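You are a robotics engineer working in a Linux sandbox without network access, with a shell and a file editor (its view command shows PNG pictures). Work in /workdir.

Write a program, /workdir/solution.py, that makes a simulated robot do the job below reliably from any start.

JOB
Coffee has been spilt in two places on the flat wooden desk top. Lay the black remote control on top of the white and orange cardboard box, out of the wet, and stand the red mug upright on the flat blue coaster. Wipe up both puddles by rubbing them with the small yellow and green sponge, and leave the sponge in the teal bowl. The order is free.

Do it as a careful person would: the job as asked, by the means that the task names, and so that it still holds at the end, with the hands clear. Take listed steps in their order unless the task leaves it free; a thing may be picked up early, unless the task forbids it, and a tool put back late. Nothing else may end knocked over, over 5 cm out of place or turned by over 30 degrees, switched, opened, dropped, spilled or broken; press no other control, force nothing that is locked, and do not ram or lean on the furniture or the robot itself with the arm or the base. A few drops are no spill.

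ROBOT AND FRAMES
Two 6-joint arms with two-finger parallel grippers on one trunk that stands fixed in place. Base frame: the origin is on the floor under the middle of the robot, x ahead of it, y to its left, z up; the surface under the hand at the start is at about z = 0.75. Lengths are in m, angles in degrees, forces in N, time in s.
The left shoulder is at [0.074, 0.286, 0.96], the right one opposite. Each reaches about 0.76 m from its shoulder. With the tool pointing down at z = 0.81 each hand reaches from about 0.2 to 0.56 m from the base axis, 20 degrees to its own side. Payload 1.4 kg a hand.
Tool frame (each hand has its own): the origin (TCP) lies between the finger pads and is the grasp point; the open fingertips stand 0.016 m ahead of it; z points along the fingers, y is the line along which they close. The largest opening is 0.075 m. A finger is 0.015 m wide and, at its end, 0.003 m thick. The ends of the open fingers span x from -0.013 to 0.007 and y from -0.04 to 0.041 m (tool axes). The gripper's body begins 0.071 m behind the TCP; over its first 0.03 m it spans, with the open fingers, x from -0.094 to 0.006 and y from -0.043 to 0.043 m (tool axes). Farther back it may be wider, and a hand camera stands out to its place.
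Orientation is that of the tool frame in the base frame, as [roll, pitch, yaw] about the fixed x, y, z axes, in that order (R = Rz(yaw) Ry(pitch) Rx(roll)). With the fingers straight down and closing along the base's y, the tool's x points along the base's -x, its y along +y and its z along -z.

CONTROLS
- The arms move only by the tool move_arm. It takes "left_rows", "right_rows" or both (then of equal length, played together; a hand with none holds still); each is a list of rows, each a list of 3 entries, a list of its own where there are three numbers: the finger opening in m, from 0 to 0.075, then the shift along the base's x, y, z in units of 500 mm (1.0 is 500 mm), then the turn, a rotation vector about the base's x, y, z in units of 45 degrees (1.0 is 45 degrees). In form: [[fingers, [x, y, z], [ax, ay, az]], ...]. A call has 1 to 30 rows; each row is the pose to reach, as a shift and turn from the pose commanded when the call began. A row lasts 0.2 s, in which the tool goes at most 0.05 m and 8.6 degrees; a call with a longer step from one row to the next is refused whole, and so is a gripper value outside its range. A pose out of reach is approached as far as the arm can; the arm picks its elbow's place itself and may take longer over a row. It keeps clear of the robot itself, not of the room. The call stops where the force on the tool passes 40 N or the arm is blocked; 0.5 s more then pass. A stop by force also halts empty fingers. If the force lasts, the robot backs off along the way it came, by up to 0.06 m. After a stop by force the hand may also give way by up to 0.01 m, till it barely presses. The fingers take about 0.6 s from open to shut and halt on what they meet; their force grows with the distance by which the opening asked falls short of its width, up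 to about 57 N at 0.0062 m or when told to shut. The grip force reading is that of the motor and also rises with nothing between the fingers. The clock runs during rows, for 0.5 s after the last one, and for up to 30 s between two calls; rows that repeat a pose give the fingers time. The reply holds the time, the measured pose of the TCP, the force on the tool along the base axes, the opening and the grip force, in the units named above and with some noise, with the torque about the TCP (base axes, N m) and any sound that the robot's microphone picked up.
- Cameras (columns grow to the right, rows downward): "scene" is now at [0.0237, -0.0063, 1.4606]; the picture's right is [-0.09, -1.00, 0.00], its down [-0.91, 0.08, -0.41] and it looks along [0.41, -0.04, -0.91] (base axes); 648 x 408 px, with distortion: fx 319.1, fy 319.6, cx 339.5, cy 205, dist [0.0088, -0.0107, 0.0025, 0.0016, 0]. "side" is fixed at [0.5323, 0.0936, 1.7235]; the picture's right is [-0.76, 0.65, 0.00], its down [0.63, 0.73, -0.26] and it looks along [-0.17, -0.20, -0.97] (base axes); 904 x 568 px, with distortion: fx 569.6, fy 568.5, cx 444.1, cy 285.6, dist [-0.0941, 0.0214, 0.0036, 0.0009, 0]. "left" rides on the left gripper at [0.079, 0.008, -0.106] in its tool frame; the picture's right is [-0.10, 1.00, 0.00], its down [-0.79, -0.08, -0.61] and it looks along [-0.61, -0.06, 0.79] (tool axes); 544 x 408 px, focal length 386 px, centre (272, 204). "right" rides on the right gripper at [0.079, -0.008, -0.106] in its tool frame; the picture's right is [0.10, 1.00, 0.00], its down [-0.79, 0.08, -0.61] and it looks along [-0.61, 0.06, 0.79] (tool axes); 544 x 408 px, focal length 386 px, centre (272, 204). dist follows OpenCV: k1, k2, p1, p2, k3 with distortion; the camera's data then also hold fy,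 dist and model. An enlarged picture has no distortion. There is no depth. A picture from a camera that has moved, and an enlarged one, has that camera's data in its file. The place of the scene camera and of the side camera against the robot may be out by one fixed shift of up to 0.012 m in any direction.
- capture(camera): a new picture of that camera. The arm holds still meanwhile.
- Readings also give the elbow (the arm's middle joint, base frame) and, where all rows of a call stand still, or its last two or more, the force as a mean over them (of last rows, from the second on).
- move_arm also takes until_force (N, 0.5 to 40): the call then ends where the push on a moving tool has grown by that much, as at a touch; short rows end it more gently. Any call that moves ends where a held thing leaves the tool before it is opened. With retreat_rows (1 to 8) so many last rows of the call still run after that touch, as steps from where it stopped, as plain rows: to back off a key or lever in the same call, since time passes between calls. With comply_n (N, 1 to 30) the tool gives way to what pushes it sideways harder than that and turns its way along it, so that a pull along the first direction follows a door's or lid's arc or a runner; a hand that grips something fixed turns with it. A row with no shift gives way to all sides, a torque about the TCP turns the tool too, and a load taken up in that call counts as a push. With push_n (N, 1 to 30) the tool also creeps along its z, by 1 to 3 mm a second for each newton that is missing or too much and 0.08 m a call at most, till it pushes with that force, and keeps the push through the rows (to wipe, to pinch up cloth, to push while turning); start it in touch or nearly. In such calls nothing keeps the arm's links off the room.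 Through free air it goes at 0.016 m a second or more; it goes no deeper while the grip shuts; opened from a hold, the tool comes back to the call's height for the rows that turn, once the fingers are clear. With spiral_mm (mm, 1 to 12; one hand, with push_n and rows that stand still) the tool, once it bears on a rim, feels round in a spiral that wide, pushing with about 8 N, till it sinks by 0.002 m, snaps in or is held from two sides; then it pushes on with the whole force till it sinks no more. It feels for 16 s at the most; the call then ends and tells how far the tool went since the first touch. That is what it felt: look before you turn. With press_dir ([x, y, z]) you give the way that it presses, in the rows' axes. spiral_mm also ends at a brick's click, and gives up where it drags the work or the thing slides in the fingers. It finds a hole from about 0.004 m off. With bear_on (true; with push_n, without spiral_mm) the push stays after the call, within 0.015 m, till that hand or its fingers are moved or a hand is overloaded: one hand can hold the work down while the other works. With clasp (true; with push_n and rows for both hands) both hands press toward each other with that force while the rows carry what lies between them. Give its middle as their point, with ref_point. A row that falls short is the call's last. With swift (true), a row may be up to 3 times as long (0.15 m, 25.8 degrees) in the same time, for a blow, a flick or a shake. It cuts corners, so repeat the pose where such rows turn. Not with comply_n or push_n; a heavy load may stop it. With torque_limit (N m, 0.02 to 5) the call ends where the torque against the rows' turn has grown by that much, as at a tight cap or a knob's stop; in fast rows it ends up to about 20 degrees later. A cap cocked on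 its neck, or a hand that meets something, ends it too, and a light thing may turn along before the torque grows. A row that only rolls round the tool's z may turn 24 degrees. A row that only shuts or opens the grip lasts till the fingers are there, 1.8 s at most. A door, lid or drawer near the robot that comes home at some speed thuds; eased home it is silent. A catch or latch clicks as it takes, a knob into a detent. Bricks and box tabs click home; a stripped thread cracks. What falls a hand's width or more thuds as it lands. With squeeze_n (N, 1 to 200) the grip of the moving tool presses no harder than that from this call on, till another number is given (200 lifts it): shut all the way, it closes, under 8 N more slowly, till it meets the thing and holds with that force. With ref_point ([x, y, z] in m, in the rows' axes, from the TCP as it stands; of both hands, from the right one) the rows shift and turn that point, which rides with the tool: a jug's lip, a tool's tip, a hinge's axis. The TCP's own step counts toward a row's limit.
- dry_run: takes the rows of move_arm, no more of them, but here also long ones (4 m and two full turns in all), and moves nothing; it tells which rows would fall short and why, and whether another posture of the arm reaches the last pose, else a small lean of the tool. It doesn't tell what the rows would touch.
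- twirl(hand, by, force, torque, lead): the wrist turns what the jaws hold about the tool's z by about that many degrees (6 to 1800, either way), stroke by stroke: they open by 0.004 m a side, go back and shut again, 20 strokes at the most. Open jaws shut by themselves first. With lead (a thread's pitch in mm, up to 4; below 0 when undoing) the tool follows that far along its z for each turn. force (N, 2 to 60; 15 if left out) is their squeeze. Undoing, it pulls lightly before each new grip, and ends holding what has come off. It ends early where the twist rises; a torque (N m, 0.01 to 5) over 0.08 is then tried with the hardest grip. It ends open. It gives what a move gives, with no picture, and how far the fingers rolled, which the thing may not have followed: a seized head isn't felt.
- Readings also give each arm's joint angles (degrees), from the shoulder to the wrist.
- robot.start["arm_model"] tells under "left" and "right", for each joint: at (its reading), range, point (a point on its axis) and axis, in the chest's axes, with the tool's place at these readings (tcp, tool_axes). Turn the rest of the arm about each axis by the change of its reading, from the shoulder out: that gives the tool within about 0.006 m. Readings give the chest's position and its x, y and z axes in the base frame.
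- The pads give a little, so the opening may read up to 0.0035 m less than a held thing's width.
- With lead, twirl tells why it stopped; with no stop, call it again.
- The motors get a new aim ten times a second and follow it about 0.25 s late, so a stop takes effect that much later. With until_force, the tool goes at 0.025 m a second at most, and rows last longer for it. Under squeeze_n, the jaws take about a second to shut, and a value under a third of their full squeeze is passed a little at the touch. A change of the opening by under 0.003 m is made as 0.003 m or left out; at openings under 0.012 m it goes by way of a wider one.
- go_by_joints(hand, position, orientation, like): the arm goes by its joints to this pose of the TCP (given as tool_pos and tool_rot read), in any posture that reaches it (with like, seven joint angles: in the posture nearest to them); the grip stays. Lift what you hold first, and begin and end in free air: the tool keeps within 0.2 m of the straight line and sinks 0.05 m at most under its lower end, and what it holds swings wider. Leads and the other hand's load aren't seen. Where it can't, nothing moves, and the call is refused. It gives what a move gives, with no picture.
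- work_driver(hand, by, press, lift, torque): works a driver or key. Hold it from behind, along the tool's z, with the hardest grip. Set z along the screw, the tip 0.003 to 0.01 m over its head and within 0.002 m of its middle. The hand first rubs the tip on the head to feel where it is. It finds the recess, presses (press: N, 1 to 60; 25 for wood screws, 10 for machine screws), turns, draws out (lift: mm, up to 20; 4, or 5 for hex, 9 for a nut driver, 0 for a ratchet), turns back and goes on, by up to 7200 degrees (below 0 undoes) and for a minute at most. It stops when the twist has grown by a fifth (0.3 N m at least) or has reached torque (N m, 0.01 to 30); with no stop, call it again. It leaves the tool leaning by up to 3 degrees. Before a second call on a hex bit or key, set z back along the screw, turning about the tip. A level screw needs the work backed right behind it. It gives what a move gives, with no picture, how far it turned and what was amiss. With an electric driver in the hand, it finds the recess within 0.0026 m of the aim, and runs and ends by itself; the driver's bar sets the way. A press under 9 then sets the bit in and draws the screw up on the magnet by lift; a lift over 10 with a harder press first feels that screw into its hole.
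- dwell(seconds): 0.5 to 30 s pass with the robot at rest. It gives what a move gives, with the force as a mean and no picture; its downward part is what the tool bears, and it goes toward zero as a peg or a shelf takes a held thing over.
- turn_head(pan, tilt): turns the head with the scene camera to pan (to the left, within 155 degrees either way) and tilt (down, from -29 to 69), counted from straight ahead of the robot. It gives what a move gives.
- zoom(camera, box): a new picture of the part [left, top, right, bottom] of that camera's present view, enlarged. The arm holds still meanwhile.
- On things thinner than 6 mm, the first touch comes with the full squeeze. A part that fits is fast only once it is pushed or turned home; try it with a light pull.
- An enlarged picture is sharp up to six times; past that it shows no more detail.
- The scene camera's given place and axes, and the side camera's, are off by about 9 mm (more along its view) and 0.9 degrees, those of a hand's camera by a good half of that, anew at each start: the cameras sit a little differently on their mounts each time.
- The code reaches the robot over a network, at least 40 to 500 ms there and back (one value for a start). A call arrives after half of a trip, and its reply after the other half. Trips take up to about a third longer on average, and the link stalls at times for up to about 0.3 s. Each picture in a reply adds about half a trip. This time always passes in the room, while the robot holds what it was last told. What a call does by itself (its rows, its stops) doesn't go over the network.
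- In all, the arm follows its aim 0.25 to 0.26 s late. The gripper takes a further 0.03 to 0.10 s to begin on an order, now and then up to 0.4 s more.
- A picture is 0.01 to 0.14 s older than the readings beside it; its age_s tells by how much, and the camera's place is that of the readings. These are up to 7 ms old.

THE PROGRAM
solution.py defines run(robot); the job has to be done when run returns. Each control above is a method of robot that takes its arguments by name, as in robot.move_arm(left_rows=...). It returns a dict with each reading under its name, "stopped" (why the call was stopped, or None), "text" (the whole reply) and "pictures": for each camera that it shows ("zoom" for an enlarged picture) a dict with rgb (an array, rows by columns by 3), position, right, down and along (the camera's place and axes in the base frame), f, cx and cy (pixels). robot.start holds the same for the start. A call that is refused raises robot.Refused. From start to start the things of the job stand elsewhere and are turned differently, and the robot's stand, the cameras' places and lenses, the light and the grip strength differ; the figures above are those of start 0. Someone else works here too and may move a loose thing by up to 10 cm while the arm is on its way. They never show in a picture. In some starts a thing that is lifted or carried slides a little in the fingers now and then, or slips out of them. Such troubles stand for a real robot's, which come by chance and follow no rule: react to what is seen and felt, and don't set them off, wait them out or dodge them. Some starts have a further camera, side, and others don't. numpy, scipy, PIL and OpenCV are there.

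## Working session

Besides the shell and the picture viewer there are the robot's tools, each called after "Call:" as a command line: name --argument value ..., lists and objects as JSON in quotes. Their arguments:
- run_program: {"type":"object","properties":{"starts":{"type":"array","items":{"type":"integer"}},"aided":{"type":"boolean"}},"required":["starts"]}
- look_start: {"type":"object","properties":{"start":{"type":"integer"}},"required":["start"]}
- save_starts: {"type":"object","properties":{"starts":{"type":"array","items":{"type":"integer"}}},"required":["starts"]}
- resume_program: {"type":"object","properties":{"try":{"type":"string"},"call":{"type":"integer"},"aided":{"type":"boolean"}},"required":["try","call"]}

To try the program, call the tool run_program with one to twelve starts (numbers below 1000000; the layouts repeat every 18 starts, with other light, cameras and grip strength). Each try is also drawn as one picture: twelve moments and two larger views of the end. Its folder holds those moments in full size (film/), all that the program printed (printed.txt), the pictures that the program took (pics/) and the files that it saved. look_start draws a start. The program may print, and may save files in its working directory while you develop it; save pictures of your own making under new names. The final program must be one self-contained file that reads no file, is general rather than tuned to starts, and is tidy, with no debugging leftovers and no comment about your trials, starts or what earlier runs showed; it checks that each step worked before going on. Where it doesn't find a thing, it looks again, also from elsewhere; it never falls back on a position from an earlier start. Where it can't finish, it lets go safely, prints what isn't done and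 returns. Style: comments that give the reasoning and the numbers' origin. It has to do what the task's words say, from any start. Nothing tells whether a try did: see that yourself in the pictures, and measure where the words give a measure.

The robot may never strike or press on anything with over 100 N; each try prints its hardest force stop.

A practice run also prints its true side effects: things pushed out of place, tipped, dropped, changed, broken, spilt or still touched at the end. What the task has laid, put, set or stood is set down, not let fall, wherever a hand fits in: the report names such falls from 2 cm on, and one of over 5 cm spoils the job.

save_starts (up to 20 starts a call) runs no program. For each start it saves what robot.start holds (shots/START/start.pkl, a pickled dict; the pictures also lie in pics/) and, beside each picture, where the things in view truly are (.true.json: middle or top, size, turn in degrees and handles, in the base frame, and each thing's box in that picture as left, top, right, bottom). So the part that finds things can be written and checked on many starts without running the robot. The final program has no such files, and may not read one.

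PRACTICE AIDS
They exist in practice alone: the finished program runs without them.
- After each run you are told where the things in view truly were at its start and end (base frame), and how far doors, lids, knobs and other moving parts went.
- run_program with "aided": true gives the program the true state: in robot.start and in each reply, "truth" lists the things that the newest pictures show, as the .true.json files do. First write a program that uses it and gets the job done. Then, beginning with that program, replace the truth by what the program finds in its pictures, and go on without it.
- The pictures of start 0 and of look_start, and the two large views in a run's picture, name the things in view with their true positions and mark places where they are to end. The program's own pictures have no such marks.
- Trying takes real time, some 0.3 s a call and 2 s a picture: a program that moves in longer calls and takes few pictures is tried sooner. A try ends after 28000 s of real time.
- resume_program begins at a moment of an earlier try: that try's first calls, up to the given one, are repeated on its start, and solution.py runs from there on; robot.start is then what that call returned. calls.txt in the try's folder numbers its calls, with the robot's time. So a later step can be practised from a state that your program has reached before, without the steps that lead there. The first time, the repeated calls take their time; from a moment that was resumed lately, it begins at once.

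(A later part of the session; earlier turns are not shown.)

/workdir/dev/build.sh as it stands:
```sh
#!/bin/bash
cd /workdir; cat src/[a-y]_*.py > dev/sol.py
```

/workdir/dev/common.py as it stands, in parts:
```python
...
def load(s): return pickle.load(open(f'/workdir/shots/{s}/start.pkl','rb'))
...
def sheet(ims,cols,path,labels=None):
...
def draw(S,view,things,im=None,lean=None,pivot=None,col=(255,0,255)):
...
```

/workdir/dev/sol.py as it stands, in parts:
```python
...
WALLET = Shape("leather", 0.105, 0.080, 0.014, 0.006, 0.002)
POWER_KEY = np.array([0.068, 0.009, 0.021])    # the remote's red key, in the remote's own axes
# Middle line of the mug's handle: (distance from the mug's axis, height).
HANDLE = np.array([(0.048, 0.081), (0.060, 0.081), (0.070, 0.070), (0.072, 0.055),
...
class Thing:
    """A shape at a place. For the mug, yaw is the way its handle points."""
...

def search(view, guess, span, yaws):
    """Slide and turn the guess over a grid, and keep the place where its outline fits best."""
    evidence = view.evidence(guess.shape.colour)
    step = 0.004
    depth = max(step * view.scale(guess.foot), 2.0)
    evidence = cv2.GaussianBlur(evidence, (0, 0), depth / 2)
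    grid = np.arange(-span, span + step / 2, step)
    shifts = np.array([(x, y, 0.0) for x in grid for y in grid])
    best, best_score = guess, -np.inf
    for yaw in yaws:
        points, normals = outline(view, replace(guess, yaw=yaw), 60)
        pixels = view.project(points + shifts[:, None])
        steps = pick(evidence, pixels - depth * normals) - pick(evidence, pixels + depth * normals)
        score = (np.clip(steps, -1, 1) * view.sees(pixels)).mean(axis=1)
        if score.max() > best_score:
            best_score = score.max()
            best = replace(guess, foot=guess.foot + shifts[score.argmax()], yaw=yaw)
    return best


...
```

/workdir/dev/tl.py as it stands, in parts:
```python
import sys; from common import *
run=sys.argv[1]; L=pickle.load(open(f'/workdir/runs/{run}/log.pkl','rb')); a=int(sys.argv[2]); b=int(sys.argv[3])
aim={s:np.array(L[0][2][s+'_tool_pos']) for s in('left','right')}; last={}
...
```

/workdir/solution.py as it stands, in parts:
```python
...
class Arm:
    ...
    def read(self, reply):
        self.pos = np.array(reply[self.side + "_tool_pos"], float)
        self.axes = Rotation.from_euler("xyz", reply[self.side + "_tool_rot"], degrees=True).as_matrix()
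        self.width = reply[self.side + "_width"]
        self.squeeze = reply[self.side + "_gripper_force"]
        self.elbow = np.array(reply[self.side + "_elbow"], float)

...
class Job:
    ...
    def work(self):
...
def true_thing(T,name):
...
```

View /workdir/dev/a.png

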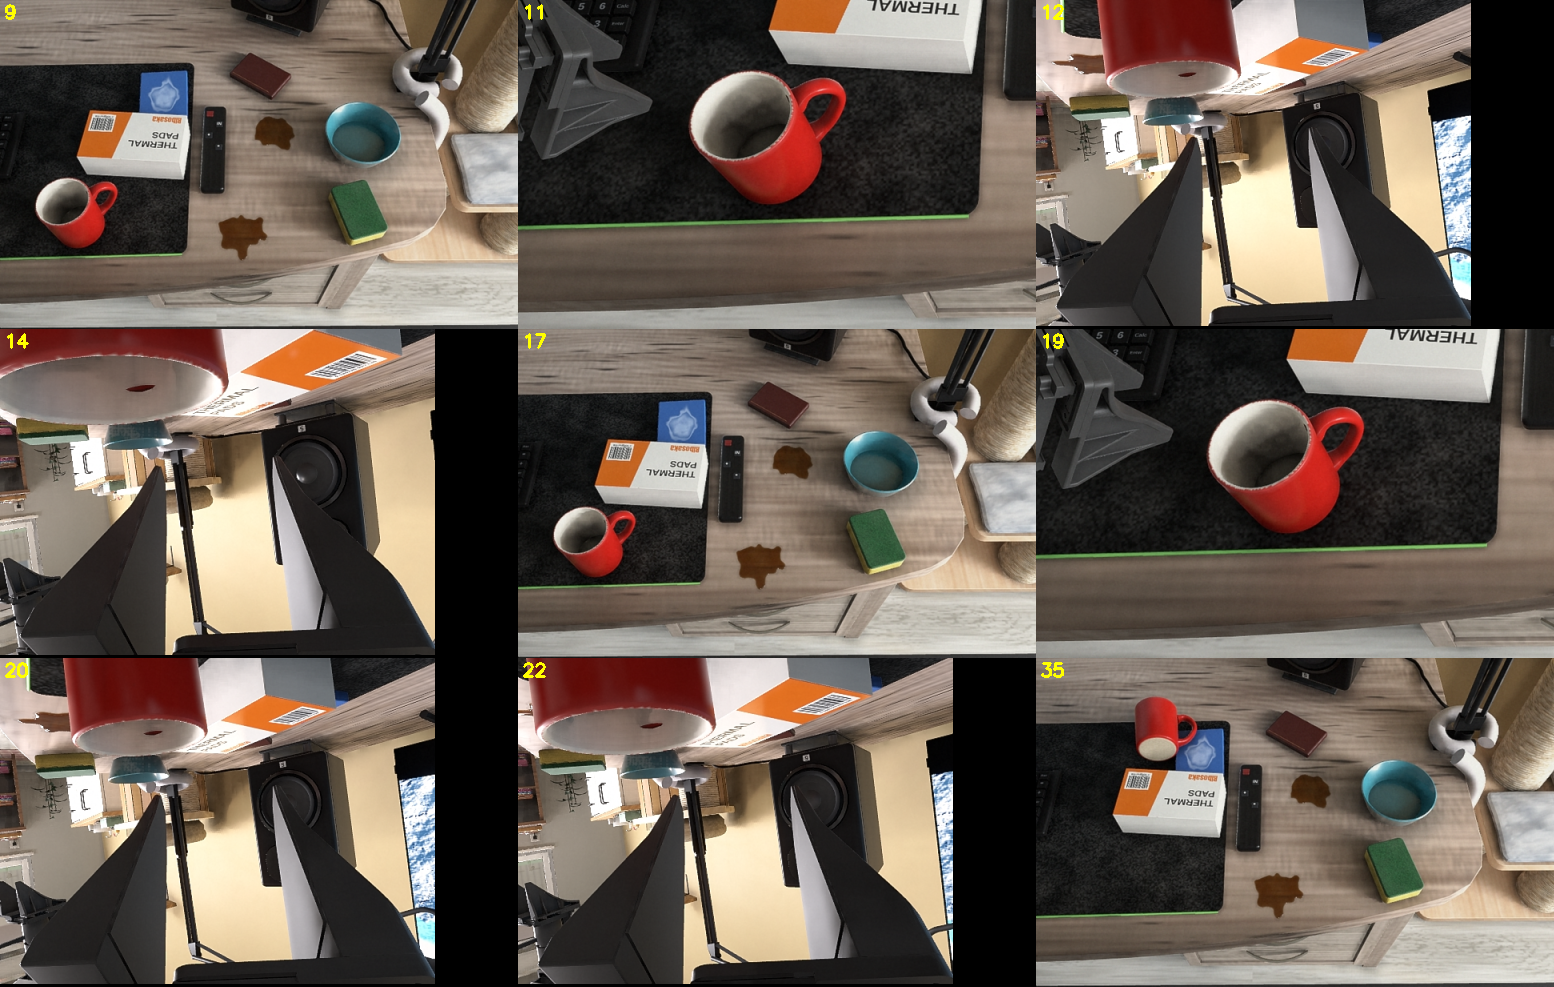

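```bash
cd /workdir/dev; cat > replay.py <<'EOF'
"""replay RUN: runs the run's own solution.py against its log; records every refine() result"""
import sys,types; from common import *
class Done(Exception): pass
class Fake:
    class Refused(Exception): pass
    def __init__(s,L,stop): s.L=[e for e in L]; s.i=0; s.start=L[0][2]; s.stop=stop
    def __getattr__(s,name):
        def call(**kw):
            s.i+=1
            while s.i<len(s.L) and s.L[s.i][0]=='note': s.i+=1
            if s.i>=len(s.L) or s.i>s.stop: raise Done()
            n,k,r=s.L[s.i]
            if n!=name: print('diverged at',s.i,n,name); raise Done()
            return r
        return call
def module(path):
    S=types.ModuleType('S'); sys.modules['S']=S; exec(compile(open(path).read(),path,'exec'),S.__dict__); return S
def replay(run,stop=9999,path=None,hook=None):
    L=pickle.load(open(f'/workdir/runs/{run}/log.pkl','rb'))
    S=module(path or f'/workdir/runs/{run}/solution.py'); R=Fake(L,stop); fits=[]
    f0=S.refine
    def refine(view,guess,*a,**k):
        out=f0(view,guess,*a,**k); fits.append((R.i,view,guess,k,out)); return out
    S.refine=refine
    if hook: hook(S,R)
    job=S.Job.__new__(S.Job)
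    try: job.__init__(R); job.work()
    except Done: pass
    return S,L,job,fits
def truth_at(L,i):
    T={}
    for n,k,r in L[:i+1]:
        if isinstance(r,dict):
            for t in r.get('truth') or []: T[t['name']]=t
    return T
EOF
cat > t9.py <<'EOF'
from replay import *
ims=[];lab=[]
for run in sys.argv[1:]:
    S,L,job,fits=replay(run,34)
    print(run,'mount',job.left.mount,'nearer',job.desk.nearer, 'true mug',true_thing(S,truth_at(L,0),'mug').foot)
    for i,view,g,k,(t,lean) in fits:
        if L[i][0]=='capture' and t.shape is S.MUG:
            print(i,'guess',g.foot,'fit',t.foot,'sup %.2f'%t.support,'lean',lean,'tcp',k.get('pivot'))
            ims.append(draw(S,view,[t],lean=-lean,pivot=k['pivot'])); lab.append(f'{run} {i}')
sheet(ims,4,'a.png',lab)
EOF
python3 t9.py 008_start3 008_start0 008_start9 008_start14; for s in 0 9 14; do python3 tl.py 008_start$s 14 26 | cut -c1-150; done
```

```text
While standing the mug on the coaster: the mug isn't under the fingers.
While standing the mug on the coaster: the left arm was stopped: stopped in row 14 (left hand): the held thing left the tool; the commanded pose is now the measured one.
008_start3 mount [ 0.001  -0.0003  0.0045  0.1223 -0.0788 -0.144 ] nearer -0.005996790825015501 true mug [0.3414 0.2628 0.753 ]
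12 guess [0.3387 0.2739 0.753 ] fit [0.3478 0.2394 0.7417] sup 0.80 lean [-2.4648 -5.1346  0.    ] tcp [0.3462 0.3262 0.893 ]
14 guess [0.3478 0.2394 0.7417] fit [0.3549 0.2441 0.7417] sup 0.09 lean [-0.1367  0.2067  0.    ] tcp [0.3828 0.2586 0.8722]
20 guess [0.3388 0.2738 0.753 ] fit [0.338  0.2774 0.7541] sup 0.47 lean [-0.4753 -1.2684  0.    ] tcp [0.3458 0.3251 0.8926]
22 guess [0.338  0.2774 0.7541] fit [0.3444 0.278  0.7533] sup 0.51 lean [-0.0486  0.3557  0.    ] tcp [0.3722 0.295  0.8822]
008_start0 mount [-0.0021 -0.0027 -0.0081  0.1389 -0.151  -0.1138] nearer -0.020920821071168803 true mug [0.3467 0.1159 0.753 ]
12 guess [0.3481 0.1078 0.753 ] fit [0.349  0.1013 0.751 ] sup 0.72 lean [-1.8437  0.9245  0.    ] tcp [0.3627 0.1708 0.8935]
14 guess [0.349  0.1013 0.751 ] fit [0.3498 0.1063 0.7502] sup 0.85 lean [-0.1243  0.2651  0.    ] tcp [0.3827 0.1035 0.8768]
008_start9 mount [ 0.007   0.001  -0.0024 -0.0833  0.1724  0.1585] nearer -0.0015832321524731142 true mug [0.421 0.164 0.753]
12 guess [0.4318 0.1535 0.753 ] fit [0.4181 0.1505 0.7558] sup 0.65 lean [5.3365 1.2406 0.    ] tcp [0.3496 0.1649 0.8945]
14 guess [0.4181 0.1505 0.7558] fit [0.4191 0.1534 0.7565] sup 0.79 lean [-0.0618  0.0961  0.    ] tcp [0.3913 0.1789 0.8822]
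008_start14 mount [ 0.0002 -0.0014 -0.0037  0.0784  0.0875  0.1067] nearer -0.013727953937290309 true mug [0.3107 0.1265 0.753 ]
12 guess [0.3217 0.1113 0.753 ] fit [0.3158 0.119  0.758 ] sup 0.58 lean [-1.5642  1.006   0.    ] tcp [0.3007 0.1718 0.8951]
14 guess [0.3158 0.119  0.758 ] fit [0.3162 0.1169 0.7574] sup 0.51 lean [-0.0377  0.5482  0.    ] tcp [0.3434 0.1398 0.8804]
14 c:left
15 18s l n1 [0.389 0.105 0.868] lag[-5  0  1] h-84 t50 w50.0 g0 F[-4  0 -1] 
16 19s l n1 [0.393 0.105 0.864] lag[ 1 -2  5] h-84 t50 w50.0 g0 F[ 0 -1  1] 
17 20s l n1 [0.386 0.108 0.854] lag[ 1 -2  6] h-84 t50 w50.0 g0 F[2 0 3] 
18 20s l n1 [0.387 0.108 0.844] lag[ 1 -1  5] h-84 t50 w50.0 g0 F[0 0 1] 
19 21s l n1 [0.388 0.108 0.836] lag[2 0 5] h-84 t50 w50.0 g0 F[0 1 2] 
20 22s l n2 [0.386 0.107 0.835] lag[ 0 -1  5] h-84 t50 w9.1 g57 F[0 1 2]  mug[0.352, 0.091, 0.801],-76.0,2
21 24s l n4 [0.38  0.112 0.867] lag[ -7   4 -14] h-84 t48 w8.9 g57 F[-1  0 -5]  mug[0.346, 0.096, 0.831],-76.0,2
22 25s l n1 [0.39  0.108 0.878] lag[ -4   6 -15] h-84 t49 w8.9 g57 F[-1 -1 -6]  mug[0.357, 0.092, 0.842],-76.0,1
23 26s l n2 [0.39  0.108 0.914] lag[ -4   5 -15] h-84 t49 w8.7 g57 F[-4  1 -6]  mug[0.357, 0.092, 0.877],-76.0,1
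24 29s l n14 [0.645 0.129 0.91 ] lag[-13   3 -19] h-25 t48 w8.7 g57 F[-12   3  -4]  mug[0.641, 0.092, 0.875],-17.0,2
25 30s l n1 [0.646 0.128 0.895] lag[-12   2 -15] h-25 t49 w8.7 g57 F[ 7 -2 -1]  mug[0.643, 0.092, 0.859],-17.0,1
26 z:scene mug[0.642, 0.092, 0.858],-17.0,1
14 c:left
15 15s l n1 [0.399 0.18  0.876] lag[0 0 4] h46 t51 w50.0 g0 F[-2  1  2] 
16 16s l n1 [0.397 0.181 0.868] lag[ 2 -1  6] h46 t51 w50.0 g0 F[-1 -1  3] 
17 17s l n1 [0.395 0.182 0.858] lag[2 0 5] h46 t51 w50.0 g0 F[0 0 2] 
18 18s l n1 [0.394 0.181 0.849] lag[ 2 -1  4] h46 t51 w50.0 g0 F[-1  1  1] 
19 18s l n1 [0.395 0.181 0.842] lag[ 2 -1  5] h46 t51 w50.0 g0 F[0 0 2] 
20 20s l n2 [0.398 0.179 0.843] lag[ 5 -3  6] h46 t51 w8.8 g50 F[ 0 -1  3]  mug[0.41, 0.164, 0.801],-174.0,1
21 21s l n4 [0.386 0.184 0.874] lag[ -8   3 -13] h46 t49 w8.2 g50 F[-1  0 -6]  mug[0.394, 0.172, 0.828],-174.0,7
22 22s l n1 [0.394 0.18  0.885] lag[ -9   2 -14] h46 t49 w8.2 g50 F[-1  0 -6]  mug[0.402, 0.167, 0.84],-174.0,6
23 26s l n16 [0.703 0.198 0.891] lag[-11   1 -19] h-7 t49 w8.2 g50 F[-14   2  -5]  mug[0.677, 0.18, 0.826],134.0,6 wal[0.713, -0.037, 0.757],None,None
24 z:scene mug[0.676, 0.181, 0.826],134.0,6
25 z:scene mug[0.677, 0.18, 0.829],134.0,6
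26 28s l n4 [0.743 0.201 0.917] lag[-2 -6 21] h-7 t55 w8.2 g50 F[-10   0   3]  mug[0.693, 0.185, 0.817],134.0,4
14 c:left
15 16s l n1 [0.352 0.135 0.876] lag[-4  2 -1] h-54 t50 w49.9 g0 F[-4  2  0] 
16 17s l n1 [0.353 0.134 0.874] lag[1 0 5] h-54 t50 w49.9 g0 F[1 0 2] 
17 18s l n1 [0.347 0.137 0.86 ] lag[1 0 3] h-54 t50 w49.9 g0 F[3 0 1] 
18 19s l n1 [0.348 0.136 0.852] lag[0 0 4] h-54 t50 w49.9 g0 F[0 0 2] 
19 19s l n1 [0.348 0.136 0.842] lag[1 0 3] h-54 t50 w49.9 g0 F[-2  1  3] 
20 21s l n2 [0.347 0.136 0.842] lag[-1 -1  3] h-54 t50 w8.6 g55 F[-1  0  2]  mug[0.315, 0.136, 0.802],92.0,4
21 22s l n4 [0.338 0.142 0.873] lag[-10   6 -15] h-54 t47 w7.0 g55 F[ 0  0 -6]  mug[0.304, 0.14, 0.832],95.0,5
22 23s l n1 [0.347 0.138 0.884] lag[-12   8 -18] h-54 t49 w7.0 g55 F[ 0  1 -5]  mug[0.315, 0.137, 0.841],95.0,4
23 24s l n2 [0.349 0.137 0.91 ] lag[ -9   7 -17] h-54 t50 w7.0 g55 F[ 0  0 -7]  mug[0.318, 0.136, 0.866],95.0,4
24 27s l n13 [0.588 0.166 0.91 ] lag[-12   4 -17] h-23 t50 w7.0 g55 F[-10   2  -3]  mug[0.563, 0.149, 0.865],125.0,4
25 28s l n1 [0.59  0.165 0.9  ] lag[-10   3 -12] h-24 t50 w7.0 g55 F[ 0  0 -2]  mug[0.566, 0.148, 0.855],125.0,4
26 z:scene
```

View /workdir/dev/a.png

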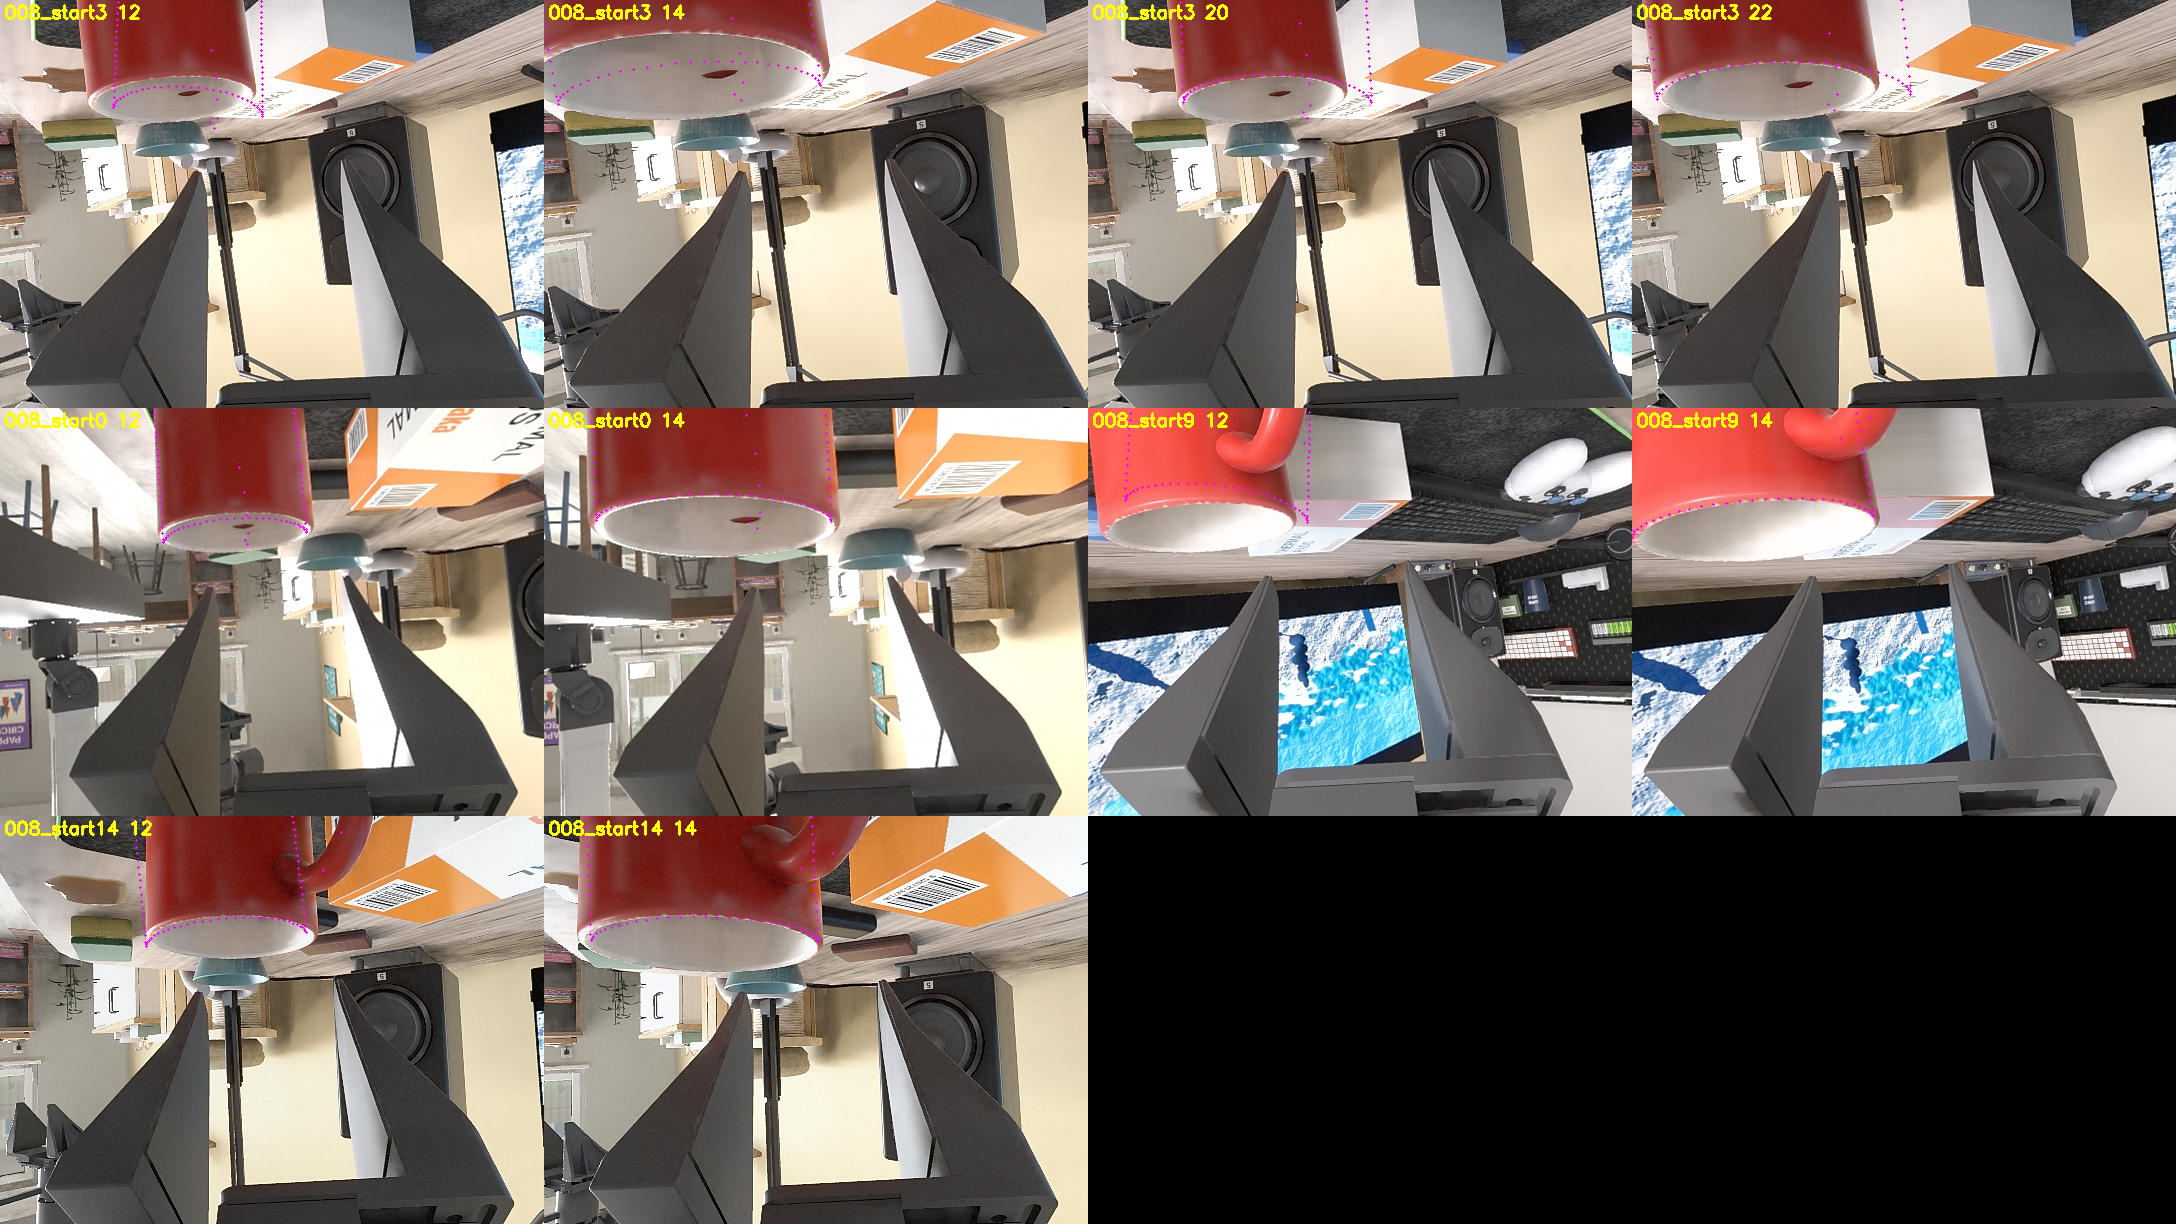

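```bash
cd /workdir/dev; python3 - <<'EOF'
from common import *
for run,a,b in (('008_start9',19,42),('008_start0',19,38)):
  L=pickle.load(open(f'/workdir/runs/{run}/log.pkl','rb'))
  for i,(n,k,r) in enumerate(L[a:b],a):
    if n=='move_arm':
        t=[t for t in r.get('truth',[]) if t['name']=='mug']
        print(i,r['time'],r['left_tool_pos'],r['left_tool_rot'],r['left_joint angles'],r['left_width'],t and (t[0]['centre'],t[0].get('yaw'),t[0].get('tilt'),t[0].get('foot_top_z')))
print(t)
print(L[0][2]['arm_model']['left'])
EOF
cat kin.py
```

```text
19 18.5 [0.3949, 0.181, 0.8422] [-179.6, 50.6, -133.6] [35.8, 20.6, 0.0, 120.5, 28.9, 139.9, 77.3] 0.05 ([0.402, 0.165, 0.8], 177.0, 0, [0.753, 0.848])
20 19.9 [0.3981, 0.1786, 0.8432] [-177.7, 50.7, -132.2] [35.8, 20.4, 0.0, 120.5, 27.9, 139.8, 77.3] 0.0088 ([0.41, 0.164, 0.801], -174.0, 1, [0.753, 0.849])
21 21.2 [0.3865, 0.1843, 0.8737] [176.3, 49.0, -137.0] [35.7, 16.5, 0.0, 116.6, 39.5, 138.7, 77.0] 0.0082 ([0.394, 0.172, 0.828], -174.0, 7, [0.773, 0.883])
22 22.0 [0.3935, 0.1804, 0.8853] [179.1, 49.4, -134.8] [35.6, 15.6, 0.0, 115.1, 40.1, 138.7, 77.0] 0.0082 ([0.402, 0.167, 0.84], -174.0, 6, [0.786, 0.893])
23 25.8 [0.7034, 0.1975, 0.8909] [-179.9, 49.3, 173.2] [9.4, 58.9, 0.0, 48.3, 23.4, 91.9, 1.7] 0.0082 ([0.677, 0.18, 0.826], 134.0, 6, [0.772, 0.88])
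26 27.6 [0.7433, 0.2013, 0.9173] [-178.8, 55.0, 173.7] [8.2, 72.8, 0.0, 18.7, 33.5, 90.4, 1.1] 0.0082 ([0.693, 0.185, 0.817], 134.0, 4, [0.765, 0.87])
28 28.7 [0.7462, 0.201, 0.8935] [-178.3, 55.9, 173.9] [8.1, 69.4, 0.0, 31.8, 23.0, 90.0, 1.2] 0.0082 ([0.715, 0.183, 0.815], 134.0, 1, [0.766, 0.863])
29 29.7 [0.7421, 0.2028, 0.871] [-178.5, 53.8, 173.9] [8.0, 70.5, 0.0, 33.2, 22.5, 90.0, 1.1] 0.008 ([0.719, 0.183, 0.815], 134.0, 1, [0.766, 0.864])
30 30.5 [0.7422, 0.2028, 0.8709] [-178.5, 53.9, 173.9] [8.1, 70.5, 0.0, 33.4, 22.3, 90.0, 1.1] 0.008 ([0.719, 0.183, 0.815], 134.0, 1, [0.766, 0.864])
31 31.2 [0.7442, 0.2026, 0.8712] [-178.4, 54.7, 173.9] [8.0, 70.3, 0.0, 34.2, 20.8, 90.0, 1.1] 0.008 ([0.722, 0.182, 0.815], 134.0, 2, [0.765, 0.864])
32 32.1 [0.7437, 0.2027, 0.8706] [-178.4, 54.7, 173.9] [8.0, 69.8, 0.0, 35.3, 20.2, 90.0, 1.1] 0.008 ([0.722, 0.182, 0.815], 134.0, 2, [0.765, 0.865])
33 32.9 [0.745, 0.2023, 0.8705] [-178.4, 55.1, 174.0] [8.0, 69.8, 0.0, 35.7, 19.4, 90.0, 1.1] 0.008 ([0.724, 0.182, 0.815], 134.0, 2, [0.765, 0.865])
34 33.8 [0.7443, 0.2029, 0.8701] [-178.4, 55.3, 174.0] [8.0, 69.2, 0.0, 37.0, 18.6, 90.0, 1.1] 0.008 ([0.724, 0.182, 0.815], 134.0, 3, [0.765, 0.865])
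35 34.6 [0.7444, 0.2024, 0.8696] [-178.3, 55.3, 174.0] [8.0, 69.2, 0.0, 37.0, 18.4, 90.0, 1.1] 0.008 ([0.725, 0.182, 0.815], 134.0, 3, [0.765, 0.865])
36 35.4 [0.7494, 0.2012, 0.8891] [-179.2, 54.9, 173.6] [8.3, 75.3, 0.0, 20.1, 29.6, 90.7, 1.1] 0.008 ([0.71, 0.187, 0.814], 135.0, 0, [0.767, 0.862])
37 37.0 [0.7375, 0.2033, 0.8601] [-178.4, 51.2, 174.6] [8.1, 72.9, 0.0, 29.2, 26.6, 90.5, 1.7] 0.0502 ([0.695, 0.187, 0.818], 135.0, 16, [0.753, 0.882])
38 37.9 [0.7279, 0.205, 0.8365] [-178.7, 47.8, 174.5] [8.2, 74.0, 0.0, 30.2, 27.9, 90.7, 1.8] 0.0502 ([0.692, 0.19, 0.817], 145.0, 15, [0.753, 0.881])
19 21.1 [0.3875, 0.1075, 0.8356] [179.2, 50.0, 95.3] [16.6, 19.5, 0.0, 125.3, 10.3, 45.1, -57.4] 0.05 ([0.349, 0.097, 0.8], -83.0, 0, [0.753, 0.848])
20 22.4 [0.3862, 0.1072, 0.8352] [179.9, 50.2, 96.0] [16.5, 19.6, 0.0, 125.4, 10.3, 44.8, -57.0] 0.0091 ([0.352, 0.091, 0.801], -76.0, 2, [0.751, 0.85])
21 23.8 [0.3798, 0.1117, 0.8666] [-177.5, 48.4, 98.1] [16.6, 14.8, 0.0, 121.8, 21.1, 45.8, -57.3] 0.0089 ([0.346, 0.096, 0.831], -76.0, 2, [0.781, 0.881])
22 24.6 [0.3898, 0.1085, 0.8784] [179.8, 49.2, 96.0] [16.6, 14.3, 0.0, 120.0, 21.5, 45.8, -57.4] 0.0089 ([0.357, 0.092, 0.842], -76.0, 1, [0.793, 0.891])
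23 25.7 [0.3899, 0.1081, 0.9139] [179.8, 49.3, 96.0] [16.6, 10.8, 0.0, 115.5, 29.4, 45.8, -57.2] 0.0087 ([0.357, 0.092, 0.877], -76.0, 1, [0.828, 0.926])
24 29.1 [0.6453, 0.1289, 0.9099] [-179.3, 48.2, 155.3] [14.6, 46.7, 0.0, 65.6, 19.9, 81.8, -6.8] 0.0087 ([0.641, 0.092, 0.875], -17.0, 2, [0.826, 0.924])
25 30.0 [0.6464, 0.1283, 0.8952] [-179.6, 48.6, 155.2] [14.6, 47.5, 0.0, 67.9, 16.5, 82.0, -6.8] 0.0087 ([0.643, 0.092, 0.859], -17.0, 1, [0.81, 0.908])
28 31.3 [0.6447, 0.1369, 0.8777] [-179.5, 48.2, 156.0] [13.9, 47.8, 0.0, 71.1, 13.4, 82.0, -6.8] 0.0087 ([0.641, 0.1, 0.843], -16.0, 2, [0.793, 0.892])
30 32.5 [0.6448, 0.1369, 0.8649] [-179.6, 48.4, 155.9] [13.9, 48.7, 0.0, 72.8, 10.7, 82.0, -6.8] 0.0087 ([0.642, 0.1, 0.83], -16.0, 1, [0.781, 0.879])
31 33.3 [0.6452, 0.1368, 0.8607] [-179.6, 48.5, 155.9] [13.9, 49.0, 0.0, 73.1, 9.9, 82.0, -6.8] 0.0087 ([0.642, 0.1, 0.826], -16.0, 1, [0.777, 0.875])
32 34.1 [0.6453, 0.1365, 0.8562] [-179.6, 48.4, 155.9] [13.9, 49.4, 0.0, 73.4, 9.2, 82.0, -6.8] 0.0087 ([0.642, 0.1, 0.821], -16.0, 1, [0.772, 0.87])
33 34.9 [0.6455, 0.1363, 0.8521] [-179.6, 48.5, 155.9] [13.9, 49.8, 0.0, 73.7, 8.5, 82.0, -6.8] 0.0087 ([0.642, 0.1, 0.817], -16.0, 1, [0.768, 0.866])
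34 35.7 [0.6461, 0.1364, 0.8501] [-179.6, 48.7, 155.9] [13.9, 50.1, 0.0, 74.0, 7.7, 82.0, -6.8] 0.0087 ([0.643, 0.1, 0.815], -16.0, 1, [0.766, 0.864])
35 36.5 [0.6474, 0.1358, 0.8492] [-179.8, 49.2, 155.8] [13.9, 50.2, 0.0, 74.3, 6.9, 82.0, -6.8] 0.0087 ([0.645, 0.099, 0.815], -16.0, 1, [0.766, 0.863])
36 37.2 [0.6473, 0.1357, 0.8488] [-180.0, 49.7, 155.6] [13.9, 49.8, 0.0, 75.4, 5.5, 82.1, -6.8] 0.0087 ([0.645, 0.099, 0.815], -16.0, 0, [0.767, 0.863])
37 39.3 [0.6472, 0.1355, 0.8488] [-180.0, 49.7, 155.6] [14.0, 49.8, 0.0, 75.3, 5.6, 82.1, -6.8] 0.0496 ([0.646, 0.099, 0.814], -16.0, 0, [0.767, 0.862])
[{'name': 'mug', 'centre': [0.646, 0.099, 0.814], 'size': [0.116, 0.078, 0.095], 'yaw': -16.0, 'tilt': 0, 'foot_top_z': [0.767, 0.862], 'handles': [[0.697, 0.084, 0.822]]}]
{'at': [43.61, 16.23, 0.0, 80.23, 83.35, 89.38, 43.41], 'range': [[-148.0, 173.0], [-88.0, 118.0], [0.0, 0.0], [2.0, 175.0], [-88.0, 88.0], [2.0, 178.0], [-118.0, 118.0]], 'point': [[0.06, 0.3, -0.0409], [0.0745, 0.2862, 0.0], [0.0745, 0.2862, 0.0], [0.1279, 0.2353, 0.2535], [0.309, 0.0627, 0.2855], [0.3378, 0.0353, 0.2117], [0.3091, 0.0622, 0.1762]], 'axis': [[0.0, 0.0, -1.0], [0.6897, 0.7241, 0.0], [0.0, 0.0, 0.0], [0.6897, 0.7241, 0.0], [0.6897, 0.7241, 0.0], [0.7241, -0.6897, 0.0032], [0.0051, 0.01, 0.9999]], 'slides': [False, False, False, False, False, False, False], 'tcp': [0.2644, 0.0611, 0.0455], 'tool_axes': [[-1.0, 0.0035, 0.0051], [0.0034, 0.9999, -0.01], [-0.0051, -0.01, -0.9999]]}
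import numpy as np
from scipy.spatial.transform import Rotation as Rot
def unit(v): v=np.asarray(v,float); return v/np.linalg.norm(v)
def tool_rot(heading,tilt=0.0):
    """fingers down, leaning forward by tilt toward heading (deg)"""
    return Rot.from_euler('z',heading,degrees=True).as_matrix()@Rot.from_euler('y',-tilt,degrees=True).as_matrix()@np.diag([-1.,1,-1])
class Kin:
    def __init__(s,start,side):
        m=start['arm_model'][side]; c=np.array(start['chest position'])
        idx=[0,1,3,4,5,6]
        s.at=np.array(m['at'])[idx]; s.range=np.array(m['range'])[idx]
        s.pt=np.array(m['point'])[idx]+c; s.ax=np.array([unit(a) for a in np.array(m['axis'])[idx]])
        s.tcp=np.array(m['tcp'])+c; s.R=Rot.from_matrix(np.array(m['tool_axes']).T).as_matrix()
        s.l1=np.linalg.norm(s.pt[2]-s.pt[1]); s.l2=np.linalg.norm(s.pt[3]-s.pt[2])
        W=s.pt[4]+s.ax[4]*((s.pt[5]-s.pt[4])@s.ax[4])
        s.l3=np.linalg.norm(W-s.pt[3]); s.w=s.R.T@(W-s.tcp); s.l0=np.linalg.norm((s.pt[1]-s.pt[0])[:2])
        s.sign=None
    def fk(s,q):
        R=np.eye(3); t=np.zeros(3); pts=[]
        for k in range(6):
            pts.append(R@s.pt[k]+t)
            r=Rot.from_rotvec(s.ax[k]*np.radians(q[k]-s.at[k])).as_matrix()
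            t=t+R@(s.pt[k]-r@s.pt[k]); R=R@r
        return R@s.tcp+t,R@s.R,np.array(pts)
    def ik(s,p,R,q0=None):
        from scipy.optimize import least_squares
        def res(q):
            a,B,_=s.fk(q); return np.r_[(a-p)*1000,Rot.from_matrix(B@R.T).as_rotvec()*200]
        r=least_squares(res,s.at if q0 is None else q0,bounds=(s.range[:,0],s.range[:,1]))
        return r.x,np.linalg.norm(r.fun)
```

```bash
cd /workdir; python3 - <<'EOF'
import re
p='src/b_vision.py'; s=open(p).read()
s=s.replace('''def search(view, guess, span, yaws):
    """Slide and turn the guess over a grid, and keep the place where its outline fits best."""''','''def search(view, guess, span, yaws, rise=0.0):
    """Slide, turn and raise the guess over a grid, and keep the place where its outline fits best."""''')
s=s.replace('''    grid = np.arange(-span, span + step / 2, step)
    shifts = np.array([(x, y, 0.0) for x in grid for y in grid])
''','''    shifts = np.array(list(itertools.product(*(np.arange(-far, far + step / 2, step) for far in (span, span, rise)))))
''')
s=s.replace("POWER_KEY = np.array([0.068, 0.009, 0.021])    # the remote's red key, in the remote's own axes\n","")
open(p,'w').write(s)
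EOF
bash dev/build.sh; cd dev; cat > t9.py <<'EOF'
from replay import *
ims=[];lab=[]
data=[]
for run in sys.argv[1:]:
    S,L,job,fits=replay(run)
    prev=None
    for i,view,g,k,(t,lean) in fits:
        if L[i][0]=='capture' and k.get('lean')==3.0:
            data.append((run,i,view,g,k,t,lean,S))
N=module('/workdir/dev/sol.py')
for run,i,view,g,k,t,lean,S in data:
    name=[n for n in ('MUG','REMOTE','SPONGE') if getattr(S,n) is g.shape][0]
    view.__class__=N.View
    g=N.Thing(getattr(N,name),g.foot,g.yaw)
    s=N.search(view,g,0.036,[g.yaw],0.02)
    n,ln=N.refine(view,s,rise=0.012,lean=3.0,pivot=k['pivot'])
    print(run,i,name,'old',t.foot,'%.2f'%t.support,lean[:2].round(1),'search',s.foot,'new',n.foot,'%.2f'%n.support,ln[:2].round(1))
    ims.append(draw(N,view,[n],lean=ln,pivot=k['pivot'])); lab.append(f'{run} {i}')
sheet([cv2.resize(i,None,fx=.75,fy=.75,interpolation=cv2.INTER_AREA) for i in ims],4,'a.png',lab)
EOF
python3 t9.py 008_start3 008_start0 008_start9 008_start14 2>&1 | grep -v While
```

```text
Traceback (most recent call last):
  File "/workdir/dev/t9.py", line 5, in <module>
    S,L,job,fits=replay(run)
                 ~~~~~~^^^^^
  File "/workdir/dev/replay.py", line 27, in replay
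    try: job.__init__(R); job.work()
                          ~~~~~~~~^^
  File "/workdir/runs/008_start9/solution.py", line 1258, in work
    self.clear_away(arm)
    ~~~~~~~~~~~~~~~^^^^^
  File "/workdir/runs/008_start9/solution.py", line 1158, in clear_away
    arm.move(arm.pose.at_height(max(arm.pose.pos[2], 0.93)), 0.025)
    ~~~~~~~~^^^^^^^^^^^^^^^^^^^^^^^^^^^^^^^^^^^^^^^^^^^^^^^^^^^^^^^
  File "/workdir/runs/008_start9/solution.py", line 636, in move
    self.play([self.between(self.pose, end, k / rows) for k in range(1, rows + 1)])
    ~~~~~~~~~^^^^^^^^^^^^^^^^^^^^^^^^^^^^^^^^^^^^^^^^^^^^^^^^^^^^^^^^^^^^^^^^^^^^^^
  File "/workdir/runs/008_start9/solution.py", line 584, in play
    aims = aims[self.send(aims[:20]):]
                ~~~~~~~~~^^^^^^^^^^^
  File "/workdir/runs/008_start9/solution.py", line 616, in send
    self.halt(reply["stopped"])
    ~~~~~~~~~^^^^^^^^^^^^^^^^^^
  File "/workdir/runs/008_start9/solution.py", line 622, in halt
    raise Setback(f"the {self.side} arm was stopped: {reason}")
S.Setback: the left arm was stopped: stopped in row 2 (left hand): the force on the tool passed its limit at 40 N (the readings are from after the stop); the commanded pose is now the measured one
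```

View /workdir/dev/a.png

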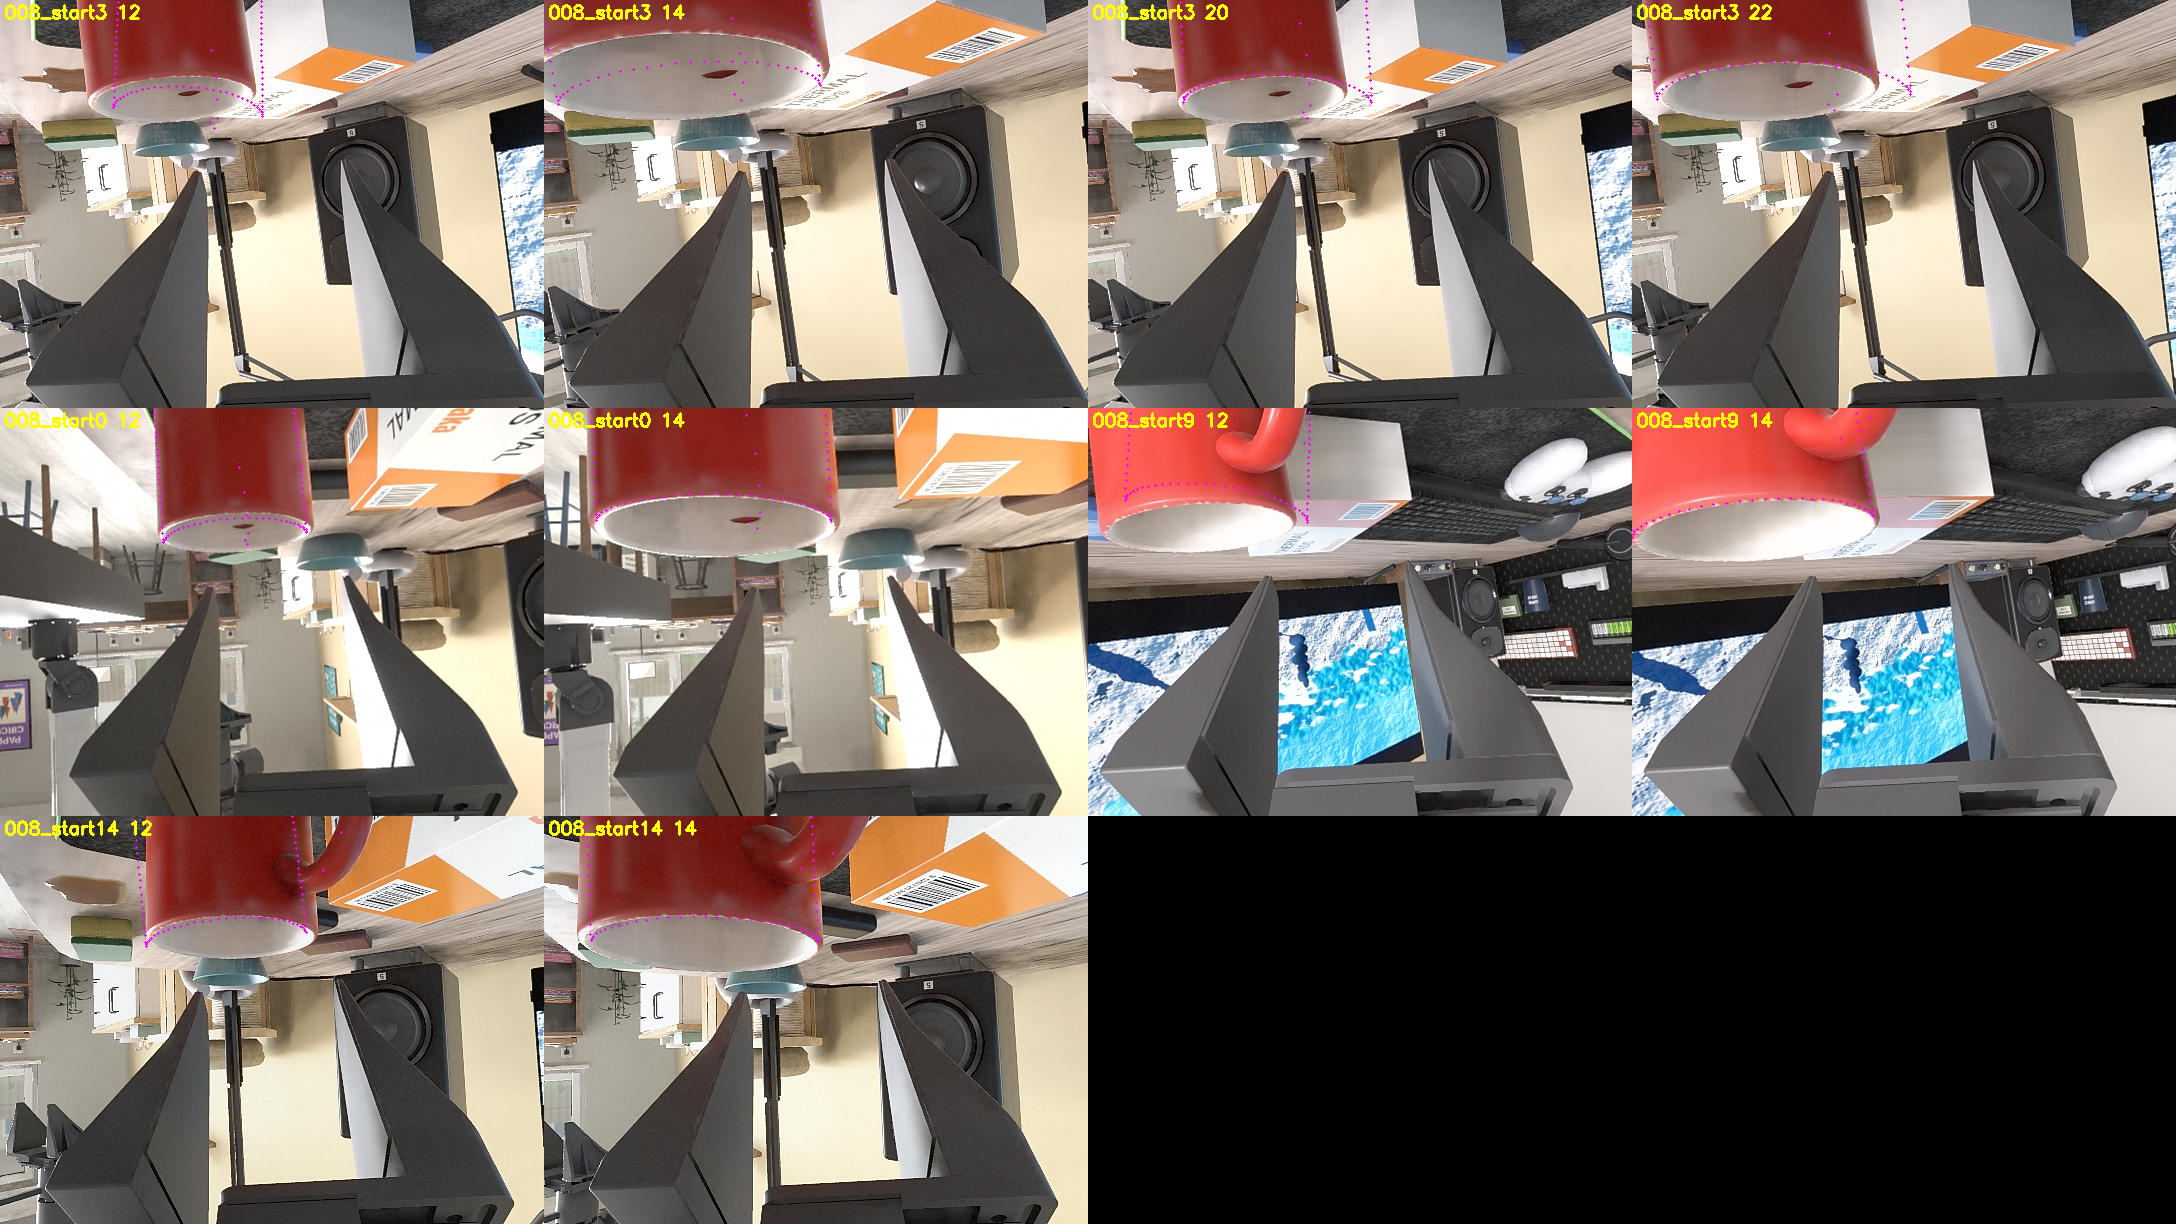

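```bash
cd /workdir/dev; sed -i 's/    except Done: pass/    except (Done,S.Setback): pass/' replay.py; python3 t9.py 008_start3 008_start0 008_start9 008_start14 2>&1 | grep -v While
```

```text
008_start3 12 MUG old [0.3478 0.2394 0.7417] 0.80 [-2.5 -5.1] search [0.3427 0.2419 0.741 ] new [0.3468 0.242  0.7402] 0.74 [-0.4 -4.3]
008_start3 20 MUG old [0.338  0.2774 0.7541] 0.47 [-0.5 -1.3] search [0.3428 0.2418 0.741 ] new [0.3469 0.2431 0.74  ] 0.74 [-0.2 -4.2]
008_start3 38 REMOTE old [0.4976 0.0649 0.7439] 0.94 [-1.5 -1.9] search [0.5045 0.0681 0.734 ] new [0.4971 0.0653 0.7387] 0.93 [-1.2 -0.5]
008_start3 67 SPONGE old [ 0.3631 -0.1866  0.7529] 1.00 [-1.   0.1] search [ 0.361  -0.1847  0.754 ] new [ 0.3634 -0.1865  0.7532] 1.00 [-0.9 -0.1]
008_start0 12 MUG old [0.349  0.1013 0.751 ] 0.72 [-1.8  0.9] search [0.3441 0.0758 0.741 ] new [0.3462 0.0811 0.7439] 0.83 [-1.3 -0.3]
008_start0 44 REMOTE old [ 0.4919 -0.0499  0.7489] 1.00 [-0.5  0.4] search [ 0.5002 -0.0494  0.746 ] new [ 0.4915 -0.0502  0.748 ] 1.00 [-0.6  0.7]
008_start0 73 SPONGE old [ 0.3556 -0.2749  0.7502] 0.94 [-1.2 -0.1] search [ 0.3576 -0.2721  0.75  ] new [ 0.3556 -0.2749  0.7502] 0.94 [-1.2 -0.1]
008_start9 12 MUG old [0.4181 0.1505 0.7558] 0.65 [5.3 1.2] search [0.4158 0.1455 0.761 ] new [0.4178 0.1503 0.756 ] 0.66 [5.3 1.2]
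008_start14 12 MUG old [0.3158 0.119  0.758 ] 0.58 [-1.6  1. ] search [0.3297 0.0873 0.745 ] new [0.3179 0.1149 0.7561] 0.53 [-0.8  0.6]
008_start14 42 REMOTE old [ 0.4469 -0.0675  0.7562] 0.95 [0.7 3.7] search [ 0.446 -0.068  0.766] new [ 0.4459 -0.0678  0.7604] 0.97 [0.3 2.7]
008_start14 70 SPONGE old [ 0.3056 -0.2167  0.7493] 0.90 [-0.6 -2.3] search [ 0.3037 -0.2176  0.754 ] new [ 0.3056 -0.2167  0.7493] 0.90 [-0.6 -2.3]
```

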